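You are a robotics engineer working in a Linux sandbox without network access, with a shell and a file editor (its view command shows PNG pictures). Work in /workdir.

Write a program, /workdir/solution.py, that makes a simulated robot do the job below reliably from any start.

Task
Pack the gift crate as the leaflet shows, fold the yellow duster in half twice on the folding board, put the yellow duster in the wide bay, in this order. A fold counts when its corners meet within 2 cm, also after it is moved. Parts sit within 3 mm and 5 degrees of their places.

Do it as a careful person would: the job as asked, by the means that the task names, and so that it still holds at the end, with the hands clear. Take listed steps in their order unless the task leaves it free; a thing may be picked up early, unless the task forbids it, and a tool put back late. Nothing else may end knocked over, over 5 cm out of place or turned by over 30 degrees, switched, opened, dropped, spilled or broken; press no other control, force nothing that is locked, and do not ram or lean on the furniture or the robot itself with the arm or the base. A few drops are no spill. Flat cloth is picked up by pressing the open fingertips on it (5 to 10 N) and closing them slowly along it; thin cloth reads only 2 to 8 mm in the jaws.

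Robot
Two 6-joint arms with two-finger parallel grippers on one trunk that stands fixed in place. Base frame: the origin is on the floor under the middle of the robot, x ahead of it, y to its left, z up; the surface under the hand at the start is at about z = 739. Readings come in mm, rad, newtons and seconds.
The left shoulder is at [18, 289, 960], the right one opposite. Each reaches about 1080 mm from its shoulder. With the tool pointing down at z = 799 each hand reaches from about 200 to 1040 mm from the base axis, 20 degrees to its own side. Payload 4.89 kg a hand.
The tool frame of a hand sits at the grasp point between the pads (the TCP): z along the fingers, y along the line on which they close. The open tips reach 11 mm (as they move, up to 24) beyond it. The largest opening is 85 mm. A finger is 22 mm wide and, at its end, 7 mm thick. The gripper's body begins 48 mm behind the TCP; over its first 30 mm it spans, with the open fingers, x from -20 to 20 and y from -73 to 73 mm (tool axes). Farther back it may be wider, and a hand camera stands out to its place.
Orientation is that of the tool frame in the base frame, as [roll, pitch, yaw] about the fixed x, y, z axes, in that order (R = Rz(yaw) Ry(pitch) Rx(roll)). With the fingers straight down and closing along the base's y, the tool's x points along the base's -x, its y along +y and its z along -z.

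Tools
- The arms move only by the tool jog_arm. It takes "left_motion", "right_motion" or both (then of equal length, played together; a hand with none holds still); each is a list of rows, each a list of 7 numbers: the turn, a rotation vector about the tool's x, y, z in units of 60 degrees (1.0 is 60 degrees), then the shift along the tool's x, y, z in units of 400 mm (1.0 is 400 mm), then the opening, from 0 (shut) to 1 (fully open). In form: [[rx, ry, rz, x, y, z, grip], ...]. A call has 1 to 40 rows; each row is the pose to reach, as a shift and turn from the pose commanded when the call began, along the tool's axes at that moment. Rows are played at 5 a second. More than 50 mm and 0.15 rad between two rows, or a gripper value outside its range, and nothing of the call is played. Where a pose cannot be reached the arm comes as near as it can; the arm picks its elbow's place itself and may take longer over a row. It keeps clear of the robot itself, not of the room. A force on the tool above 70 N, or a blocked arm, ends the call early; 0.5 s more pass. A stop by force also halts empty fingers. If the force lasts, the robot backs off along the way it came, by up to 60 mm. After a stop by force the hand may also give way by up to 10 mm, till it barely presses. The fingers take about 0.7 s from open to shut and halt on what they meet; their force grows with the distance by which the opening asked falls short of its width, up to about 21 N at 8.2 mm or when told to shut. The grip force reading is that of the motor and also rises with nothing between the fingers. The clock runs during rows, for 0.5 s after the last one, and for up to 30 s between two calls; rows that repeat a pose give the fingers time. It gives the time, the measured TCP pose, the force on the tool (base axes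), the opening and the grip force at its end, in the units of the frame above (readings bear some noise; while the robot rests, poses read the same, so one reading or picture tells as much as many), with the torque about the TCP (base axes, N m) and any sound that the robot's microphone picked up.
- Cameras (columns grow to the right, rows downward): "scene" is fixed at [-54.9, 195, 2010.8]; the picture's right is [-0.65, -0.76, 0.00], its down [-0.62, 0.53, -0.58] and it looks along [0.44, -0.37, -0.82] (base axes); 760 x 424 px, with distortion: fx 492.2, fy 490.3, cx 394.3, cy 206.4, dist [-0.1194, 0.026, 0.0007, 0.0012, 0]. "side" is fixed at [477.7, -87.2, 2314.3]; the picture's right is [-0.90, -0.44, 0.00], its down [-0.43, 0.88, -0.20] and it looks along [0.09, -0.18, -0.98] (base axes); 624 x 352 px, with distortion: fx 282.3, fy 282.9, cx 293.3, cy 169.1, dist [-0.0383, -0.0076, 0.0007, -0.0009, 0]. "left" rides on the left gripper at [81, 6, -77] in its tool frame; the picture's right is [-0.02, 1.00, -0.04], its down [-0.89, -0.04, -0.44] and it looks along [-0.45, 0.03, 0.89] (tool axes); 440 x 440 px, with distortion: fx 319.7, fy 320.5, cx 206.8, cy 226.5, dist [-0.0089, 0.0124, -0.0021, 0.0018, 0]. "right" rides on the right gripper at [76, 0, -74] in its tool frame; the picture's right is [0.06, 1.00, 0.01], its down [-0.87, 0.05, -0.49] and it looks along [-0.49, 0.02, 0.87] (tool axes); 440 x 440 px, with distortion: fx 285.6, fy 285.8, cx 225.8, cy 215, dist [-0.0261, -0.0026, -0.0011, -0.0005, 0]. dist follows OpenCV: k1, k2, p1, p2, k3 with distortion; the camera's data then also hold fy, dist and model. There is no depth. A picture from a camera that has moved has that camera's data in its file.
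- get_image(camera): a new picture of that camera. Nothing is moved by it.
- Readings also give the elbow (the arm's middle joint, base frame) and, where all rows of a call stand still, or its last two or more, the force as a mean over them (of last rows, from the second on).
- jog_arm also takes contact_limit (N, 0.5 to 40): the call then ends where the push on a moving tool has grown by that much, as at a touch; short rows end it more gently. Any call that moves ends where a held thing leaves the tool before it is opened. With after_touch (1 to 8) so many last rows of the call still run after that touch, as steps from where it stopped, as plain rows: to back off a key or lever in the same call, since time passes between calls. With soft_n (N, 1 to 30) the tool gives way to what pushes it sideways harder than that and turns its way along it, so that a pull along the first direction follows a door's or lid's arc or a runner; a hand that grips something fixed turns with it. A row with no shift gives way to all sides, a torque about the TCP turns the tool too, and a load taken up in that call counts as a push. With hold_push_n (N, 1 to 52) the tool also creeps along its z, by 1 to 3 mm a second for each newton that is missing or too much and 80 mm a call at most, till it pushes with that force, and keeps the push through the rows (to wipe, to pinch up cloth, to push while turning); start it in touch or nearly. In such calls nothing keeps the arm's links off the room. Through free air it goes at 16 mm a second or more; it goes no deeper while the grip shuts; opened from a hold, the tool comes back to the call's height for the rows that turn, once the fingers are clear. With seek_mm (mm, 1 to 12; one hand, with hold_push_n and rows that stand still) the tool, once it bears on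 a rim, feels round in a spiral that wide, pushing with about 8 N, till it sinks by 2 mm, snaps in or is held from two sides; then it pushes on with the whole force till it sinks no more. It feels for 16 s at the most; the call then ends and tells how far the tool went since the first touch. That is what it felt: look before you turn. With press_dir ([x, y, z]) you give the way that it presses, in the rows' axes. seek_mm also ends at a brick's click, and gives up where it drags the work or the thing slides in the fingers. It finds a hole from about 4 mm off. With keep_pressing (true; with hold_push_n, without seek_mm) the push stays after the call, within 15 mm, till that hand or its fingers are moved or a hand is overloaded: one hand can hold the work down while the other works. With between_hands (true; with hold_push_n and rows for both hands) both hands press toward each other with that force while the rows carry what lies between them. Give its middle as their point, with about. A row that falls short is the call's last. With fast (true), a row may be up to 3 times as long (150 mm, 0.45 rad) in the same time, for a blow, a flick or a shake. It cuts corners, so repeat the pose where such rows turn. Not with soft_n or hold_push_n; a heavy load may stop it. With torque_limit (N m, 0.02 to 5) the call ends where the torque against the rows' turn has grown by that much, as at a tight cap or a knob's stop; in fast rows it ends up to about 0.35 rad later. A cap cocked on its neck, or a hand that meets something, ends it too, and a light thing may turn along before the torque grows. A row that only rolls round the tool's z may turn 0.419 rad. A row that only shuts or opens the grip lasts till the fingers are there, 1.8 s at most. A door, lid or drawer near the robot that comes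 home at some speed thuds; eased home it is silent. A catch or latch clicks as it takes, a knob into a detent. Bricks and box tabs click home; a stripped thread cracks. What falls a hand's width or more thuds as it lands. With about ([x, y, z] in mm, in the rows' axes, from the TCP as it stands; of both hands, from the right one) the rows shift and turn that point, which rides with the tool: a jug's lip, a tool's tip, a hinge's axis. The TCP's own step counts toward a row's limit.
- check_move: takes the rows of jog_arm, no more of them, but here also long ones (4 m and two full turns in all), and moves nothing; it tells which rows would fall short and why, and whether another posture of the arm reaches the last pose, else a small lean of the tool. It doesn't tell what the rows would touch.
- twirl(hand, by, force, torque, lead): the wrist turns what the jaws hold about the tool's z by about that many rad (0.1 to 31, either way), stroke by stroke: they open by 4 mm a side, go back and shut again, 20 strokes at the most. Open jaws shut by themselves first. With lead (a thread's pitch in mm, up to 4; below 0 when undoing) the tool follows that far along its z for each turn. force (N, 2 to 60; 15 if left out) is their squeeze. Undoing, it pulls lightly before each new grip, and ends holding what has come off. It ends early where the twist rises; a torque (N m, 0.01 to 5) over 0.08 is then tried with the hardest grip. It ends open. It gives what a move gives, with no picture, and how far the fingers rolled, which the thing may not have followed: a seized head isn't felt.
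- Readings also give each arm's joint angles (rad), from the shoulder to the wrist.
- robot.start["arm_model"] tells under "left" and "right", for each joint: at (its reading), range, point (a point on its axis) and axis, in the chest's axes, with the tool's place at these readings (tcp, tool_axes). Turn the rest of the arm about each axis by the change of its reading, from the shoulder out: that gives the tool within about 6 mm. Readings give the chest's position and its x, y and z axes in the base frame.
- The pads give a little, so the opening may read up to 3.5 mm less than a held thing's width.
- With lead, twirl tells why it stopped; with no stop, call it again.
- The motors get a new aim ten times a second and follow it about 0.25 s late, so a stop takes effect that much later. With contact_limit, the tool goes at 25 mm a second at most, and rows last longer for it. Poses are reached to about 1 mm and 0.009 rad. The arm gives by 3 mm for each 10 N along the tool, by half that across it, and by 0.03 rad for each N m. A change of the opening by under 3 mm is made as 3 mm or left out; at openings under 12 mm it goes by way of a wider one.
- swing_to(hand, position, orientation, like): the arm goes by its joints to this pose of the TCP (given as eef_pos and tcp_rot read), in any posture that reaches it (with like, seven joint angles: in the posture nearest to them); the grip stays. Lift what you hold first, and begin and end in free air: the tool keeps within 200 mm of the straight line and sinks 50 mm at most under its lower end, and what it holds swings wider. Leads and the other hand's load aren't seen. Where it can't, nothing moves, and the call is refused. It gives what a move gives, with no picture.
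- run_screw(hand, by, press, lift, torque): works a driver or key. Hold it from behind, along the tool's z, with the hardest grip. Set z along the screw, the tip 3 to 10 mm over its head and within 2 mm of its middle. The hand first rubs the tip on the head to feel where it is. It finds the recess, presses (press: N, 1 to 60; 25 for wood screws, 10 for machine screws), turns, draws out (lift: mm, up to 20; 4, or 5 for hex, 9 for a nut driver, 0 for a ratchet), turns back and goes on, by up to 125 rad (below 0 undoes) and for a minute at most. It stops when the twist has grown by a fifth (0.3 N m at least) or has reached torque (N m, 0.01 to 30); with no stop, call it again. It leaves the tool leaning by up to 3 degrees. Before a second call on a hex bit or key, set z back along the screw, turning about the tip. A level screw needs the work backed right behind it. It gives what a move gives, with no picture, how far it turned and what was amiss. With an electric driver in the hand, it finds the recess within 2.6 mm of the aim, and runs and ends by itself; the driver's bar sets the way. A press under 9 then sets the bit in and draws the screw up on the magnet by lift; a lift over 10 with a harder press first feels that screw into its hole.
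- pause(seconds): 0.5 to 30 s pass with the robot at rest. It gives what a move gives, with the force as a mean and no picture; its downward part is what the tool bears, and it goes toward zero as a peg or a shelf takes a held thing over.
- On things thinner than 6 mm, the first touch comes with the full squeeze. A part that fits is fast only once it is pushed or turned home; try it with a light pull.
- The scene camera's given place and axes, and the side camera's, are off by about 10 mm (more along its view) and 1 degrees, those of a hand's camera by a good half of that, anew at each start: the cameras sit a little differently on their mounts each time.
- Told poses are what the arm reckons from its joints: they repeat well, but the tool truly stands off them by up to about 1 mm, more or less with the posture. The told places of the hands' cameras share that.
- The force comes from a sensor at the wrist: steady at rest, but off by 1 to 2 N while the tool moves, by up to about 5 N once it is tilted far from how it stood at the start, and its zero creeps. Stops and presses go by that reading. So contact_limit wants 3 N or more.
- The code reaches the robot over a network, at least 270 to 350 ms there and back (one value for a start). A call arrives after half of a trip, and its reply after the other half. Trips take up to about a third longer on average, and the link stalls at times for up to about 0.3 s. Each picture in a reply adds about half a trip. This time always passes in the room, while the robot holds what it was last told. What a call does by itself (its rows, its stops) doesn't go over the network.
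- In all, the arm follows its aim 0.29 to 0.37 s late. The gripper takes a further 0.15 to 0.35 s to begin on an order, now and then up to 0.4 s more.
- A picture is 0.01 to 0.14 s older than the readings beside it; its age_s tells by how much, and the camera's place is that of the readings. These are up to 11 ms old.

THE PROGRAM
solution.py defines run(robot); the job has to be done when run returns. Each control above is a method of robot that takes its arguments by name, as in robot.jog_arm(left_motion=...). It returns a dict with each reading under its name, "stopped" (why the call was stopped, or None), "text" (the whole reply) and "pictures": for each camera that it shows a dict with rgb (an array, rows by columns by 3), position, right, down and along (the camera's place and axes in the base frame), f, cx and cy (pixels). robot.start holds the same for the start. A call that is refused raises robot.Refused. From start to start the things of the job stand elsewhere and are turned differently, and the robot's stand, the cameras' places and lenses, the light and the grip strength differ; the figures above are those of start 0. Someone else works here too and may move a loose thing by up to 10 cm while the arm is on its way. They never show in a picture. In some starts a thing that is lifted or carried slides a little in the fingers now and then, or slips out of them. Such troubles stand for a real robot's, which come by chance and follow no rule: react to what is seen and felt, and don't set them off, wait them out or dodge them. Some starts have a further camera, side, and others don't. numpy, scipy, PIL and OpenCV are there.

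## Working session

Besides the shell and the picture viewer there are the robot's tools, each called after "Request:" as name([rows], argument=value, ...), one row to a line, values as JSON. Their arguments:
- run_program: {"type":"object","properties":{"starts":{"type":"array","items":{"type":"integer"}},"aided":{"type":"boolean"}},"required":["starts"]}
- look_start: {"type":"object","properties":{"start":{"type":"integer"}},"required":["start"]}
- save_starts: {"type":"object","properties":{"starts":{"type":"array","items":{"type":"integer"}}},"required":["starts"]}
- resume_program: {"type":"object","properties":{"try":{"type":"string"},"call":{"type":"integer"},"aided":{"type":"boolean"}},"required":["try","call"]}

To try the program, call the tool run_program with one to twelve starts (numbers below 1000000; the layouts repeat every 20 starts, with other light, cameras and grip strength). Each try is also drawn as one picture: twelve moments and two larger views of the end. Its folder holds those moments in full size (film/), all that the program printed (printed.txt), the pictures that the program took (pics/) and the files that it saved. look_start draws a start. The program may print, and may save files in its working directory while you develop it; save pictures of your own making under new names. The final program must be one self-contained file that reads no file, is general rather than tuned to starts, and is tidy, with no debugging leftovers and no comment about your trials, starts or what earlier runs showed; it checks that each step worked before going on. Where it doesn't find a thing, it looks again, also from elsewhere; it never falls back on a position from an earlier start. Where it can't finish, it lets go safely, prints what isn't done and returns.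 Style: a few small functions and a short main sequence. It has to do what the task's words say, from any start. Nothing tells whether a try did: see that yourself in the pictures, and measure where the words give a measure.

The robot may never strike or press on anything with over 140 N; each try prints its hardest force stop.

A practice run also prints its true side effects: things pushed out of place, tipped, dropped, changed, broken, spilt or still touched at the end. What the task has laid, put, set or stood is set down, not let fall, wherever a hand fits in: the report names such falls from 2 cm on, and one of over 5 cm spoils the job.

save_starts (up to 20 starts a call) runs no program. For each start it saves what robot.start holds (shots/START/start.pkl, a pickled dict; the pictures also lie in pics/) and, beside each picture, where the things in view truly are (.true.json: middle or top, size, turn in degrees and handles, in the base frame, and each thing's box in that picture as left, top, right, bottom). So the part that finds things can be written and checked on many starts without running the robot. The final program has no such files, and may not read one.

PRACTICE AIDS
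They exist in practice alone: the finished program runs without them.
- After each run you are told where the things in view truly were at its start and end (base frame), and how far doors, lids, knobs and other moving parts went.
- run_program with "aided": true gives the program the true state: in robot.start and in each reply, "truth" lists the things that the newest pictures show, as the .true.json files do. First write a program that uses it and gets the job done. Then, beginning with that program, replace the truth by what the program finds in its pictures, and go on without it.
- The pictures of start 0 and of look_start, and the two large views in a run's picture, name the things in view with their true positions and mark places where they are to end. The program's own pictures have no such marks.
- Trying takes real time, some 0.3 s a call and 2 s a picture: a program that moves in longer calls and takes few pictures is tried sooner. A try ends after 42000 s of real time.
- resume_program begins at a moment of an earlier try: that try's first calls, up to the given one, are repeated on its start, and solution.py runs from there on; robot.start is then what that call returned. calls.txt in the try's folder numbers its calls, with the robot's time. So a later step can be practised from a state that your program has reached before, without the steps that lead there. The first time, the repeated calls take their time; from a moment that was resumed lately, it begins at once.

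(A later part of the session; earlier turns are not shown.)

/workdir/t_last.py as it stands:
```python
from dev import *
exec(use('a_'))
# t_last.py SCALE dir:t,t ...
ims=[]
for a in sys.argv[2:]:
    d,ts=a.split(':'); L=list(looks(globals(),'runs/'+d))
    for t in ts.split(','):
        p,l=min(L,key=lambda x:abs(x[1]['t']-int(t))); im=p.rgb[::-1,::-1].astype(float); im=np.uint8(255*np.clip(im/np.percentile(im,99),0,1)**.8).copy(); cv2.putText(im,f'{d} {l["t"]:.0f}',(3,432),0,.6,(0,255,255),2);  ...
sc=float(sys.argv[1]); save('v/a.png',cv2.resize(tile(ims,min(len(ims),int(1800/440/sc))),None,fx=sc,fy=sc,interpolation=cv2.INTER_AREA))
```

Request:
run_program(starts=[21,23,26,27,28,29,30,32], aided=true)

```text
start 21: the program ran to its end; ended at 617 s after 309 calls; force stops 0; side effects: none; picture: runs/033_start21/film.png
truly, at the start (base frame, mm): long pale divider middle [660.0, -335.0, 758.0], turned 84.0 degrees; short dark divider middle [696.0, -339.0, 758.0], turned -96.0 degrees; long pale divider middle [802.0, -350.0, 758.0], turned -96.0 degrees; short dark divider middle [732.0, -340.0, 758.0], turned -96.0 degrees; name board middle [765.0, -360.0, 758.0], turned 85.0 degrees; feed bottle middle [448.0, -367.0, 778.0], turned 140.0 degrees; twine spool middle [586.0, -232.0, 765.0], turned 16.0 degrees; oil bottle middle [496.0, -266.0, 778.0], turned -174.0 degrees; seedling pot middle [570.0, -386.0, 765.0], turned 165.0 degrees; wax jar middle [691.0, -457.0, 764.0], turned -82.0 degrees; seedling pot middle [563.0, -304.0, 765.0], turned -123.0 degrees; yellow duster middle [664.0, 200.0, 754.0], its own corners [[719.0, 267.0, 738.0], [750.0, 199.0, 753.0], [563.0, 125.0, 738.0], [652.0, 275.0, 750.0]], 32% lying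 open; folding board top [681.0, 175.0, 737.0], turned -96.0 degrees; wide bay top [586.0, -89.0, 738.0], turned -96.0 degrees; gift crate middle [646.0, -96.0, 757.0], turned -96.0 degrees; wooden pot middle [839.0, -661.0, 1201.0], turned -94.0 degrees
truly, at the end (base frame, mm): long pale divider middle [738.0, -106.0, 759.0], turned 84.0 degrees; short dark divider middle [737.0, -77.0, 759.0], turned -6.0 degrees; long pale divider middle [678.0, -100.0, 759.0], turned -96.0 degrees; short dark divider middle [731.0, -134.0, 759.0], turned -6.0 degrees; name board middle [499.0, -80.0, 759.0], turned 84.0 degrees; feed bottle middle [774.0, -50.0, 784.0], turned 170.0 degrees; twine spool middle [768.0, -108.0, 771.0], turned 31.0 degrees; oil bottle middle [762.0, -166.0, 784.0], turned -173.0 degrees; seedling pot middle [702.0, -159.0, 771.0], turned 174.0 degrees; wax jar middle [708.0, -102.0, 770.0], turned 25.0 degrees; seedling pot middle [714.0, -44.0, 771.0], turned -96.0 degrees; yellow duster middle [664.0, 200.0, 754.0], its own corners [[719.0, 267.0, 738.0], [750.0, 199.0, 753.0], [563.0, 125.0, 738.0], [652.0, 275.0, 750.0]], 32% lying open; folding board top [681.0, 175.0, 737.0], turned -96.0 degrees; wide bay top [586.0, -89.0, 738.0], turned -96.0 degrees; gift crate middle [646.0, -96.0, 757.0], turned -96.0 degrees

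start 23: the program ran to its end; ended at 266 s after 144 calls; force stops 0; side effects: none; picture: runs/033_start23/film.png
truly, at the start (base frame, mm): long pale divider middle [584.0, -97.0, 767.0], turned -84.0 degrees; short dark divider middle [616.0, -94.0, 767.0], turned -84.0 degrees; long pale divider middle [712.0, -84.0, 767.0], turned -84.0 degrees; short dark divider middle [648.0, -90.0, 767.0], turned -84.0 degrees; name board middle [680.0, -87.0, 767.0], turned -84.0 degrees; feed bottle middle [511.0, -72.0, 785.0], turned -146.0 degrees; twine spool middle [452.0, -74.0, 774.0], turned -22.0 degrees; oil bottle middle [380.0, -57.0, 785.0], turned 131.0 degrees; seedling pot middle [538.0, -181.0, 773.0], turned 64.0 degrees; wax jar middle [444.0, -208.0, 773.0], turned 36.0 degrees; seedling pot middle [389.0, -124.0, 773.0], turned 104.0 degrees; yellow duster middle [515.0, 427.0, 766.0], its own corners [[591.0, 508.0, 758.0], [596.0, 433.0, 765.0], [417.0, 363.0, 749.0], [501.0, 491.0, 772.0]], 31% lying open; wide bay top [455.0, 139.0, 749.0], turned -94.0 degrees; wooden pot middle [819.0, -379.0, 1215.0], turned -82.0 degrees; gift crate middle [510.0, 136.0, 766.0], turned -94.0 degrees; leaflet middle [857.0, 157.0, 883.0], turned -76.0 degrees
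truly, at the end (base frame, mm): long pale divider middle [556.0, 146.0, 773.0], turned -96.0 degrees; short dark divider middle [616.0, -94.0, 767.0], turned -84.0 degrees; long pale divider middle [592.0, 132.0, 768.0], turned -94.0 degrees; short dark divider middle [648.0, -90.0, 767.0], turned -84.0 degrees; name board middle [680.0, -87.0, 767.0], turned -84.0 degrees; feed bottle middle [511.0, -72.0, 785.0], turned -146.0 degrees; twine spool middle [452.0, -74.0, 774.0], turned -22.0 degrees; oil bottle middle [380.0, -57.0, 785.0], turned 131.0 degrees; seedling pot middle [538.0, -181.0, 773.0], turned 64.0 degrees; wax jar middle [444.0, -208.0, 773.0], turned 36.0 degrees; seedling pot middle [389.0, -124.0, 773.0], turned 104.0 degrees; yellow duster middle [515.0, 427.0, 766.0], its own corners [[591.0, 508.0, 758.0], [596.0, 433.0, 765.0], [417.0, 363.0, 749.0], [501.0, 491.0, 772.0]], 31% lying open; wide bay top [454.0, 140.0, 749.0], turned -94.0 degrees; gift crate middle [509.0, 136.0, 766.0], turned -94.0 degrees; wooden pot middle [819.0, -379.0, 1215.0], turned -82.0 degrees; leaflet middle [857.0, 157.0, 883.0], turned -76.0 degrees

start 26: the program ran to its end; ended at 609 s after 327 calls; force stops 0; side effects: none; picture: runs/033_start26/film.png
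truly, at the start (base frame, mm): long pale divider middle [706.0, -343.0, 772.0], turned -98.0 degrees; short dark divider middle [632.0, -332.0, 772.0], turned -98.0 degrees; long pale divider middle [743.0, -348.0, 772.0], turned -98.0 degrees; short dark divider middle [669.0, -337.0, 772.0], turned -98.0 degrees; name board middle [595.0, -326.0, 772.0], turned -98.0 degrees; feed bottle middle [498.0, -251.0, 794.0], turned -137.0 degrees; twine spool middle [408.0, -335.0, 780.0], turned 154.0 degrees; oil bottle middle [444.0, -272.0, 794.0], turned 169.0 degrees; seedling pot middle [496.0, -358.0, 780.0], turned -133.0 degrees; wax jar middle [400.0, -399.0, 779.0], turned 157.0 degrees; seedling pot middle [648.0, -462.0, 780.0], turned 82.0 degrees; yellow duster middle [616.0, 173.0, 767.0], its own corners [[714.0, 225.0, 756.0], [708.0, 145.0, 758.0], [495.0, 153.0, 751.0], [634.0, 237.0, 770.0]], 31% lying open; folding board top [641.0, 182.0, 751.0], turned -98.0 degrees; wide bay top [528.0, -111.0, 752.0], turned -99.0 degrees; gift crate middle [590.0, -121.0, 771.0], turned -99.0 degrees; wooden pot middle [763.0, -659.0, 1218.0], turned -96.0 degrees
truly, at the end (base frame, mm): long pale divider middle [687.0, -135.0, 773.0], turned -99.0 degrees; short dark divider middle [677.0, -164.0, 773.0], turned -9.0 degrees; long pale divider middle [624.0, -125.0, 773.0], turned -99.0 degrees; short dark divider middle [687.0, -104.0, 773.0], turned -9.0 degrees; name board middle [436.0, -98.0, 773.0], turned -98.0 degrees; feed bottle middle [727.0, -82.0, 800.0], turned -122.0 degrees; twine spool middle [717.0, -140.0, 787.0], turned 124.0 degrees; oil bottle middle [708.0, -200.0, 800.0], turned 169.0 degrees; seedling pot middle [663.0,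 -71.0, 786.0], turned -99.0 degrees; wax jar middle [655.0, -130.0, 786.0], turned -128.0 degrees; seedling pot middle [646.0, -191.0, 786.0], turned 171.0 degrees; yellow duster middle [616.0, 173.0, 767.0], its own corners [[714.0, 225.0, 756.0], [708.0, 145.0, 758.0], [495.0, 153.0, 751.0], [634.0, 237.0, 770.0]], 31% lying open; folding board top [641.0, 182.0, 751.0], turned -98.0 degrees; wide bay top [528.0, -111.0, 752.0], turned -99.0 degrees; gift crate middle [590.0, -120.0, 771.0], turned -99.0 degrees

start 27: the program ran to its end; ended at 1054 s after 568 calls; force stops 0; side effects: none; picture: runs/033_start27/film.png
truly, at the start (base frame, mm): long pale divider middle [770.0, -377.0, 766.0], turned 78.0 degrees; short dark divider middle [665.0, -366.0, 766.0], turned -102.0 degrees; long pale divider middle [699.0, -373.0, 766.0], turned 78.0 degrees; short dark divider middle [733.0, -380.0, 766.0], turned -102.0 degrees; name board middle [630.0, -359.0, 766.0], turned -102.0 degrees; feed bottle middle [655.0, -491.0, 786.0], turned 158.0 degrees; twine spool middle [542.0, -248.0, 774.0], turned -96.0 degrees; oil bottle middle [476.0, -232.0, 786.0], turned -6.0 degrees; seedling pot middle [534.0, -441.0, 774.0], turned -53.0 degrees; wax jar middle [463.0, -428.0, 773.0], turned -40.0 degrees; seedling pot middle [523.0, -338.0, 774.0], turned 73.0 degrees; yellow duster middle [725.0, 117.0, 763.0], its own corners [[823.0, 183.0, 763.0], [829.0, 118.0, 747.0], [613.0, 49.0, 747.0], [670.0, 205.0, 747.0]], 37% lying open; folding board top [702.0, 147.0, 746.0], turned -102.0 degrees; wide bay top [575.0, -99.0, 747.0], turned -103.0 degrees; gift crate middle [633.0, -112.0, 765.0], turned -103.0 degrees
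truly, at the end (base frame, mm): long pale divider middle [665.0, -118.0, 767.0], turned 77.0 degrees; short dark divider middle [712.0, -157.0, 767.0], turned -13.0 degrees; long pale divider middle [723.0, -131.0, 767.0], turned 77.0 degrees; short dark divider middle [725.0, -103.0, 767.0], turned -13.0 degrees; name board middle [630.0, -359.0, 766.0], turned -102.0 degrees; feed bottle middle [765.0, -82.0, 792.0], turned -127.0 degrees; twine spool middle [751.0, -138.0, 780.0], turned -97.0 degrees; oil bottle middle [738.0, -193.0, 792.0], turned -10.0 degrees; seedling pot middle [577.0, -98.0, 780.0], turned -103.0 degrees; wax jar middle [463.0, -428.0, 773.0], turned -40.0 degrees; seedling pot middle [705.0, -69.0, 780.0], turned 77.0 degrees; yellow duster middle [725.0, 117.0, 763.0], its own corners [[823.0, 183.0, 763.0], [829.0, 118.0, 747.0], [613.0, 49.0, 747.0], [670.0, 205.0, 747.0]], 37% lying open; folding board top [702.0, 147.0, 746.0], turned -102.0 degrees; wide bay top [575.0, -98.0, 747.0], turned -103.0 degrees; gift crate middle [633.0, -112.0, 765.0], turned -103.0 degrees; leaflet middle [968.0, -198.0, 870.0], turned -112.0 degrees

start 28: the program ran to its end; ended at 575 s after 319 calls; force stops 0; side effects: none; picture: runs/033_start28/film.png
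truly, at the start (base frame, mm): long pale divider middle [783.0, 16.0, 769.0], turned -76.0 degrees; short dark divider middle [711.0, -3.0, 769.0], turned -76.0 degrees; long pale divider middle [820.0, 25.0, 769.0], turned -76.0 degrees; short dark divider middle [747.0, 6.0, 769.0], turned -76.0 degrees; name board middle [674.0, -12.0, 769.0], turned -76.0 degrees; feed bottle middle [479.0, 30.0, 790.0], turned -63.0 degrees; twine spool middle [576.0, -156.0, 777.0], turned -134.0 degrees; oil bottle middle [480.0, -63.0, 790.0], turned 17.0 degrees; seedling pot middle [633.0, -113.0, 777.0], turned -63.0 degrees; wax jar middle [512.0, -151.0, 776.0], turned -174.0 degrees; seedling pot middle [601.0, -30.0, 777.0], turned -157.0 degrees; yellow duster middle [514.0, 462.0, 762.0], its own corners [[547.0, 541.0, 748.0], [606.0, 484.0, 751.0], [427.0, 394.0, 748.0], [480.0, 523.0, 751.0]], 34% lying open; folding board top [520.0, 475.0, 747.0], turned -76.0 degrees; wide bay top [526.0, 195.0, 748.0], turned -82.0 degrees; gift crate middle [589.0, 204.0, 768.0], turned -82.0 degrees; leaflet middle [928.0, 158.0, 875.0], turned -71.0 degrees
truly, at the end (base frame, mm): long pale divider middle [686.0, 218.0, 770.0], turned -81.0 degrees; short dark divider middle [686.0, 187.0, 770.0], turned 8.0 degrees; long pale divider middle [623.0, 209.0, 770.0], turned -82.0 degrees; short dark divider middle [677.0, 248.0, 770.0], turned 8.0 degrees; name board middle [674.0, -12.0, 769.0], turned -76.0 degrees; feed bottle middle [709.0, 285.0, 797.0], turned -39.0 degrees; twine spool middle [718.0, 224.0, 783.0], turned -95.0 degrees; oil bottle middle [725.0, 162.0, 797.0], turned 42.0 degrees; seedling pot middle [646.0, 274.0, 783.0], turned 8.0 degrees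; wax jar middle [520.0, 73.0, 766.0], turned -80.0 degrees; seedling pot middle [663.0, 154.0, 783.0], turned -82.0 degrees; yellow duster middle [514.0, 462.0, 762.0], its own corners [[547.0, 541.0, 748.0], [606.0, 484.0, 751.0], [427.0, 394.0, 748.0], [480.0, 523.0, 751.0]], 34% lying open; folding board top [520.0, 475.0, 747.0], turned -76.0 degrees; wide bay top [526.0, 195.0, 748.0], turned -82.0 degrees; gift crate middle [589.0, 205.0, 768.0], turned -82.0 degrees; leaflet middle [928.0, 158.0, 875.0], turned -71.0 degrees

start 29: the program ran to its end; ended at 741 s after 377 calls; force stops 0; side effects: none; picture: runs/033_start29/film.png
truly, at the start (base frame, mm): long pale divider middle [815.0, 8.0, 759.0], turned -76.0 degrees; short dark divider middle [750.0, -8.0, 759.0], turned -76.0 degrees; long pale divider middle [848.0, 17.0, 759.0], turned -76.0 degrees; short dark divider middle [782.0, 0.0, 759.0], turned -76.0 degrees; name board middle [718.0, -20.0, 759.0], turned -74.0 degrees; feed bottle middle [556.0, 21.0, 779.0], turned -100.0 degrees; twine spool middle [654.0, 51.0, 766.0], turned -46.0 degrees; oil bottle middle [523.0, -22.0, 779.0], turned 119.0 degrees; seedling pot middle [662.0, -104.0, 766.0], turned 113.0 degrees; wax jar middle [618.0, -32.0, 765.0], turned 8.0 degrees; seedling pot middle [596.0, -119.0, 766.0], turned -68.0 degrees; yellow duster middle [552.0, 456.0, 755.0], its own corners [[612.0, 560.0, 754.0], [643.0, 504.0, 740.0], [478.0, 364.0, 740.0], [450.0, 503.0, 740.0]], 38% lying open; folding board top [560.0, 471.0, 740.0], turned -76.0 degrees; wide bay top [567.0, 201.0, 741.0], turned -73.0 degrees; gift crate middle [622.0, 218.0, 758.0], turned -73.0 degrees
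truly, at the end (base frame, mm): long pale divider middle [708.0, 245.0, 760.0], turned -72.0 degrees; short dark divider middle [696.0, 270.0, 760.0], turned 18.0 degrees; long pale divider middle [653.0, 227.0, 760.0], turned -72.0 degrees; short dark divider middle [712.0, 217.0, 760.0], turned 18.0 degrees; name board middle [488.0, 174.0, 760.0], turned -72.0 degrees; feed bottle middle [719.0, 307.0, 784.0], turned -67.0 degrees; twine spool middle [734.0, 253.0, 772.0], turned -26.0 degrees; oil bottle middle [752.0, 201.0, 784.0], turned 136.0 degrees; seedling pot middle [664.0, 289.0, 772.0], turned -162.0 degrees; wax jar middle [681.0, 235.0, 771.0], turned -3.0 degrees; seedling pot middle [699.0, 183.0, 772.0], turned 18.0 degrees; yellow duster middle [552.0, 456.0, 755.0], its own corners [[612.0, 560.0, 754.0], [643.0, 504.0, 740.0], [478.0, 364.0, 740.0], [450.0, 503.0, 740.0]], 38% lying open; folding board top [560.0, 471.0, 740.0], turned -76.0 degrees; wide bay top [568.0, 200.0, 741.0], turned -72.0 degrees; gift crate middle [623.0, 218.0, 758.0], turned -72.0 degrees

start 30: the program ran to its end; ended at 711 s after 363 calls; force stops 0; side effects: none; picture: runs/033_start30/film.png
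truly, at the start (base frame, mm): long pale divider middle [532.0, -216.0, 764.0], turned 81.0 degrees; short dark divider middle [568.0, -222.0, 764.0], turned -99.0 degrees; long pale divider middle [677.0, -239.0, 764.0], turned -99.0 degrees; short dark divider middle [604.0, -227.0, 764.0], turned -99.0 degrees; name board middle [643.0, -220.0, 764.0], turned 79.0 degrees; feed bottle middle [402.0, -130.0, 785.0], turned -2.0 degrees; twine spool middle [503.0, -115.0, 772.0], turned 140.0 degrees; oil bottle middle [508.0, -338.0, 785.0], turned -96.0 degrees; seedling pot middle [574.0, -341.0, 771.0], turned 100.0 degrees; wax jar middle [459.0, -165.0, 771.0], turned 77.0 degrees; seedling pot middle [367.0, -243.0, 771.0], turned 83.0 degrees; yellow duster middle [582.0, 302.0, 760.0], its own corners [[636.0, 367.0, 743.0], [676.0, 305.0, 747.0], [487.0, 250.0, 743.0], [546.0, 374.0, 743.0]], 30% lying open; folding board top [582.0, 292.0, 742.0], turned -99.0 degrees; wide bay top [458.0, 22.0, 743.0], turned -97.0 degrees; wooden pot middle [695.0, -550.0, 1207.0], turned -97.0 degrees; gift crate middle [520.0, 14.0, 763.0], turned -97.0 degrees
truly, at the end (base frame, mm): long pale divider middle [614.0, 4.0, 765.0], turned -97.0 degrees; short dark divider middle [606.0, -25.0, 765.0], turned -7.0 degrees; long pale divider middle [553.0, 11.0, 765.0], turned -97.0 degrees; short dark divider middle [613.0, 35.0, 765.0], turned -7.0 degrees; name board middle [367.0, 32.0, 765.0], turned 83.0 degrees; feed bottle middle [653.0, 59.0, 791.0], turned 15.0 degrees; twine spool middle [645.0, -1.0, 778.0], turned -158.0 degrees; oil bottle middle [638.0, -60.0, 791.0], turned -63.0 degrees; seedling pot middle [576.0, -52.0, 777.0], turned 173.0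 degrees; wax jar middle [583.0, 8.0, 777.0], turned 110.0 degrees; seedling pot middle [591.0, 67.0, 777.0], turned 173.0 degrees; yellow duster middle [582.0, 302.0, 760.0], its own corners [[636.0, 367.0, 743.0], [676.0, 305.0, 747.0], [487.0, 250.0, 743.0], [546.0, 374.0, 743.0]], 30% lying open; wide bay top [457.0, 22.0, 743.0], turned -97.0 degrees; gift crate middle [519.0, 15.0, 763.0], turned -97.0 degrees; wooden pot middle [695.0, -550.0, 1207.0], turned -97.0 degrees; wooden pot middle [673.0, -684.0, 1205.0], turned -14.0 degrees

start 32: the program ran to its end; ended at 612 s after 317 calls; force stops 0; side effects: none; picture: runs/033_start32/film.png
truly, at the start (base frame, mm): long pale divider middle [787.0, -36.0, 762.0], turned -83.0 degrees; short dark divider middle [718.0, -39.0, 762.0], turned -82.0 degrees; long pale divider middle [821.0, -24.0, 762.0], turned -82.0 degrees; short dark divider middle [752.0, -34.0, 762.0], turned -82.0 degrees; name board middle [686.0, -59.0, 762.0], turned -80.0 degrees; feed bottle middle [648.0, -156.0, 781.0], turned -92.0 degrees; twine spool middle [552.0, -135.0, 769.0], turned 79.0 degrees; oil bottle middle [441.0, 40.0, 781.0], turned -143.0 degrees; seedling pot middle [507.0, -2.0, 769.0], turned -78.0 degrees; wax jar middle [622.0, 29.0, 768.0], turned 40.0 degrees; seedling pot middle [628.0, -66.0, 769.0], turned 106.0 degrees; yellow duster middle [552.0, 407.0, 759.0], its own corners [[613.0, 500.0, 759.0], [636.0, 434.0, 754.0], [448.0, 333.0, 742.0], [559.0, 476.0, 753.0]], 29% lying open; folding board top [577.0, 456.0, 742.0], turned -82.0 degrees; gift crate middle [595.0, 164.0, 761.0], turned -90.0 degrees; leaflet middle [950.0, 227.0, 863.0], turned -75.0 degrees
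truly, at the end (base frame, mm): long pale divider middle [686.0, 163.0, 763.0], turned -90.0 degrees; short dark divider middle [682.0, 192.0, 763.0], turned 0.0 degrees; long pale divider middle [627.0, 163.0, 763.0], turned -90.0 degrees; short dark divider middle [682.0, 134.0, 763.0], turned 0.0 degrees; name board middle [450.0, 164.0, 763.0], turned -90.0 degrees; feed bottle middle [715.0, 221.0, 787.0], turned -55.0 degrees; twine spool middle [714.0, 163.0, 775.0], turned 101.0 degrees; oil bottle middle [715.0, 107.0, 787.0], turned -121.0 degrees; seedling pot middle [655.0, 220.0, 775.0], turned -90.0 degrees; wax jar middle [655.0, 163.0, 774.0], turned 2.0 degrees; seedling pot middle [657.0, 106.0, 775.0], turned 180.0 degrees; yellow duster middle [552.0, 407.0, 759.0], its own corners [[613.0, 500.0, 759.0], [636.0, 434.0, 754.0], [448.0, 333.0, 742.0], [559.0, 476.0, 753.0]], 29% lying open; folding board top [577.0, 456.0, 742.0], turned -82.0 degrees; wide bay top [536.0, 163.0, 742.0], turned -90.0 degrees; gift crate middle [595.0, 163.0, 761.0], turned -90.0 degrees
```

```bash
cd /workdir && python3 psum.py 033
```

```text
033_start21  loR~11,0.5h0.4 loR0.6h0.9 shR0.5h1.3 shR0.7h0.7 twR1.2 feR1.6 oiR0.9 seR1.0 seR1.4 waR0.6 naR0.5h0.9t=617 | min crate 0.67 part 0.51
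      long: 152 down 11.3 (-0.8 -0.3 -10.6 y-1 t0)
033_start23  loR0.7h0.1 loR~21,0.2/z19/t12h18.1 loR | min crate 0.84 part 0.15
      long: 168 confirm 0.51 0.27 [ 4.1  3.  -0. ] (-4.0 -4.3 0.8 y2 t0)
      long: 197 down 17.6 (0.5 -0.3 2.3 y-0 t12)
      long: 207 confirm 0.52 0.43 [ 7.4  1.3 -0. ] (-6.8 -2.1 19.9 y1 t12)
      long: 223 confirm 0.61 0.70 [-10.4  -2.2  -0. ] (3.6 -0.1 1.8 y1 t12)
      long: 223 confirm 0.65 0.14 [-7.1 -0.1 -0. ] (10.8 0.0 1.9 y1 t12)
      237 !! right stopped in row 4 (right hand): the held thing left the tool; the commanded pose is now the measured one [ 0
      237 LOST
      252 spot long divider 0.17
      257 spot long divider 0.22
      266 spot long divider 0.15
      266 CRASH [('run', 1438), ('pack', 1154), ('search', 900)] Failed('the long divider is not to be found')
033_start26  loR1.6h0.0 loR1.0h-0.3 shR1.5h0.2 shR0.8h0.2 twR0.3 feR0.4 feR1.5 oiR0.2 seR0.4 seR0.9 waR1.1 naR1.0h0.2t=609 | min crate 0.57 part 0.43
033_start27  loR1.1h0.1 loR1.0h0.4 shR0.8h0.5 shR2.0h0.7 twR0.6 feR2.1 oiR1.1 seR1.0 seR2.4 seR seR seR seR seR | min crate 0.15 part 0.56
      525 REFOUND crate (-6.0 -1.0 -0.5 y-0 t0)
      537 REFOUND crate (-7.9 -1.0 -0.5 y-0 t0)
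      551 REFOUND crate (-6.5 -1.1 -0.5 y-0 t0)
      563 REFOUND crate (-6.2 -0.9 -0.5 y-0 t0)
      578 BLOCKED (0.3 0.8 1.1 y0 t0)
      624 REFOUND crate (-6.2 -1.0 -0.5 y-0 t0)
      635 REFOUND crate (-6.5 -1.0 -0.5 y-0 t0)
      647 REFOUND crate (-7.7 -0.9 -0.5 y-0 t0)
      658 REFOUND crate (-7.6 -1.1 -0.5 y-0 t0)
      673 REFOUND crate (-7.5 -0.9 -0.5 y-0 t0)
      687 BLOCKED (-0.6 -0.4 0.8 y0 t1)
      730 REFOUND crate (-6.5 -0.9 -0.5 y-0 t0)
      742 REFOUND crate (-6.4 -0.9 -0.5 y-0 t0)
      753 REFOUND crate (-6.2 -1.0 -0.5 y-0 t0)
033_start28  loL0.8h1.6 loL1.1h1.6 shL~40,0.8h1.9 shL1.5h1.7 twL1.2 feL1.3 oiL1.5 seL1.4 seL0.3 waL | min crate 0.56 part 0.01
      twine: 325 confirm 0.68 0.31 [-0.   1.3  0. ] (0.4 -2.3 1.4 y0 t0)
      seedling: 431 confirm 0.53 0.71 [ 0.6 -3.4  0. ] (-1.2 2.6 1.8 y0 t0)
      518 !! left stopped in row 10 (left hand): the held thing left the tool; the commanded pose is now the measured one [ -6
      518 >> heard: thud
      518 LOST
      543 spot wax jar 0.01
      558 spot wax jar 0.03
      575 spot wax jar 0.04
      575 CRASH [('run', 1438), ('pack', 1154), ('search', 900)] Failed('the wax jar is not to be found')
033_start29  loL~36,0.5h0.7 loL0.7h1.1 shL1.5h0.8 shL0.8h0.8 twL0.5 feL0.9 oiL0.7 seL1.4 seL2.2 waL1.6 naL1.1 naL0.2 naL~34,2.1 naL0.9h0.5t=741 | min crate 0.57 part 0.49
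      short: 271 confirm 0.65 0.39 [ 5.4 -0.3 -0. ] (-5.3 -0.3 0.5 y-0 t0)
      short: 324 confirm 0.63 0.39 [ 5.8 -0.2  0. ] (-7.2 0.3 0.4 y0 t0)
      name: 607 confirm 0.56 0.57 [ 1.5 -1.8  0. ] (-3.1 2.2 0.3 y-2 t0)
      name: 644 confirm 0.53 0.51 [ 1.6 -2.   0. ] (-1.8 2.3 0.2 y-2 t0)
      name: 649 confirm 0.55 0.54 [ 0.3 -2.4  0. ] (-2.1 2.1 0.2 y-2 t0)
      name: 691 confirm 0.59 0.65 [ 0.2 -1.8  0. ] (-3.2 2.4 0.2 y-2 t0)
033_start30  loR1.2h-0.2 loR~43,1.0h0.2 shL0.7 shL1.1h0.5 shL0.6h0.7 twL1.2 feL1.1 oiL0.7 seL1.1 seL0.3 waL waR0.7 naL~44,0.5h0.4t=710 | min crate 0.61 part 0.58
      short: 276 confirm 0.63 0.60 [ 6.  -3.1 -0. ] (-5.9 2.8 0.9 y-5 t0)
      580 !! left stopped in row 4 (left hand): the held thing left the tool; the commanded pose is now the measured one [-124
      580 LOST
      606 spot wax jar 0.81
033_start32  loL0.9h0.3 loL1.1h0.2 shL~41,0.8h0.1 shL0.9h0.2 twL1.1 feL0.5 oiL0.4 seL0.9 seL1.8 waL0.8 naL~39,1.4h0.3t=612 | min crate 0.64 part 0.48
```

```bash
cd /workdir && for s in 28 30; do grep -A6 "PLAN wax" runs/033_start$s/notes.txt | cut -c1-150; done; grep -B3 -A8 -m1 REFOUND runs/033_start27/notes.txt | cut -c1-120; ls runs/033_start28; grep -B4 -A1 "left the tool" runs/033_start28/calls.txt | cut -c1-250; python3 t_last.py 0.7 033_start28:518,527,530,533 033_start27:512,517,521,525 033_start23:188,191
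```

```text
498 PLAN wax jar left 0
506 confirm 0.68 0.89 [0.6 0.7 0. ] (-0.2 -1.2 1.5 y-0 t0)
506 confirm 0.75 0.91 [ 0.3 -0.3 -0.1] (-0.4 -0.9 1.6 y-0 t0)
514 grip None 47.9 (-1.7 0.5 1.3 y-0 t0)
518 !! left stopped in row 10 (left hand): the held thing left the tool; the commanded pose is now the measured one [ -62.94 -163.2     0.39] move tra
518 >> heard: thud
518 held 0.0 (-66.5 35.1 -137.2 y-0 t89)
562 PLAN wax jar left 0
569 confirm 0.81 0.90 [0.1 0.2 0. ] (-0.1 -0.5 0.8 y-0 t0)
569 confirm 0.87 0.94 [-0.1 -0.   0.1] (-0.0 -0.5 0.7 y-0 t0)
577 grip None 46.8 (1.4 -0.9 0.8 y-0 t0)
580 !! left stopped in row 4 (left hand): the held thing left the tool; the commanded pose is now the measured one [-124.61 -171.23  -18.51] move trav
580 held 3.6 (1.8 -1.2 -106.9 y-0 t0)
580 LOST
--
606 PLAN wax jar right 0
614 confirm 0.77 0.89 [ 0.1 -0.6  0. ] (0.7 -0.2 1.3 y-0 t0)
614 confirm 0.83 0.93 [-0.2  0.1  0.1] (0.8 -0.3 1.2 y-0 t0)
622 grip None 47.3 (0.4 0.4 1.3 y-0 t0)
627 held 47.3 (0.2 -0.4 1.4 y-0 t0)
627 crate 0.74 [ 0.2  0.1 -0. ] (-0.8 -0.2 1.0 y-0 t0)
629 held 47.3 (0.2 -0.2 0.9 y-0 t0)
515 crate 0.71 [-1.1  0.2  0. ] (0.5 -1.0 -0.6 y-0 t0)
517 held 44.8 (0.7 0.3 0.8 y-0 t0)
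517 crate 0.37 [-2.4  0.3 -0. ] (1.8 -1.0 -0.5 y-0 t0)
525 REFOUND crate (-6.0 -1.0 -0.5 y-0 t0)
529 held 44.8 (-0.0 0.0 0.9 y-0 t0)
529 crate 0.76 [-5.4 -0.1  0. ] (-0.6 -0.9 -0.5 y-0 t0)
537 REFOUND crate (-7.9 -1.0 -0.5 y-0 t0)
541 held 44.8 (0.2 -0.0 0.6 y-0 t0)
541 crate 0.43 [-0.9 -0.4  0.1] (-7.0 -0.7 -0.6 y-0 t0)
543 held 44.8 (-0.1 0.2 0.1 y-0 t0)
543 crate 0.32 [-1.7 -0.2 -0. ] (-6.2 -0.9 -0.5 y-0 t0)
551 REFOUND crate (-6.5 -1.1 -0.5 y-0 t0)
calls.txt
film
film.png
log.json
notes.txt
pics
printed.txt
solution.py
```

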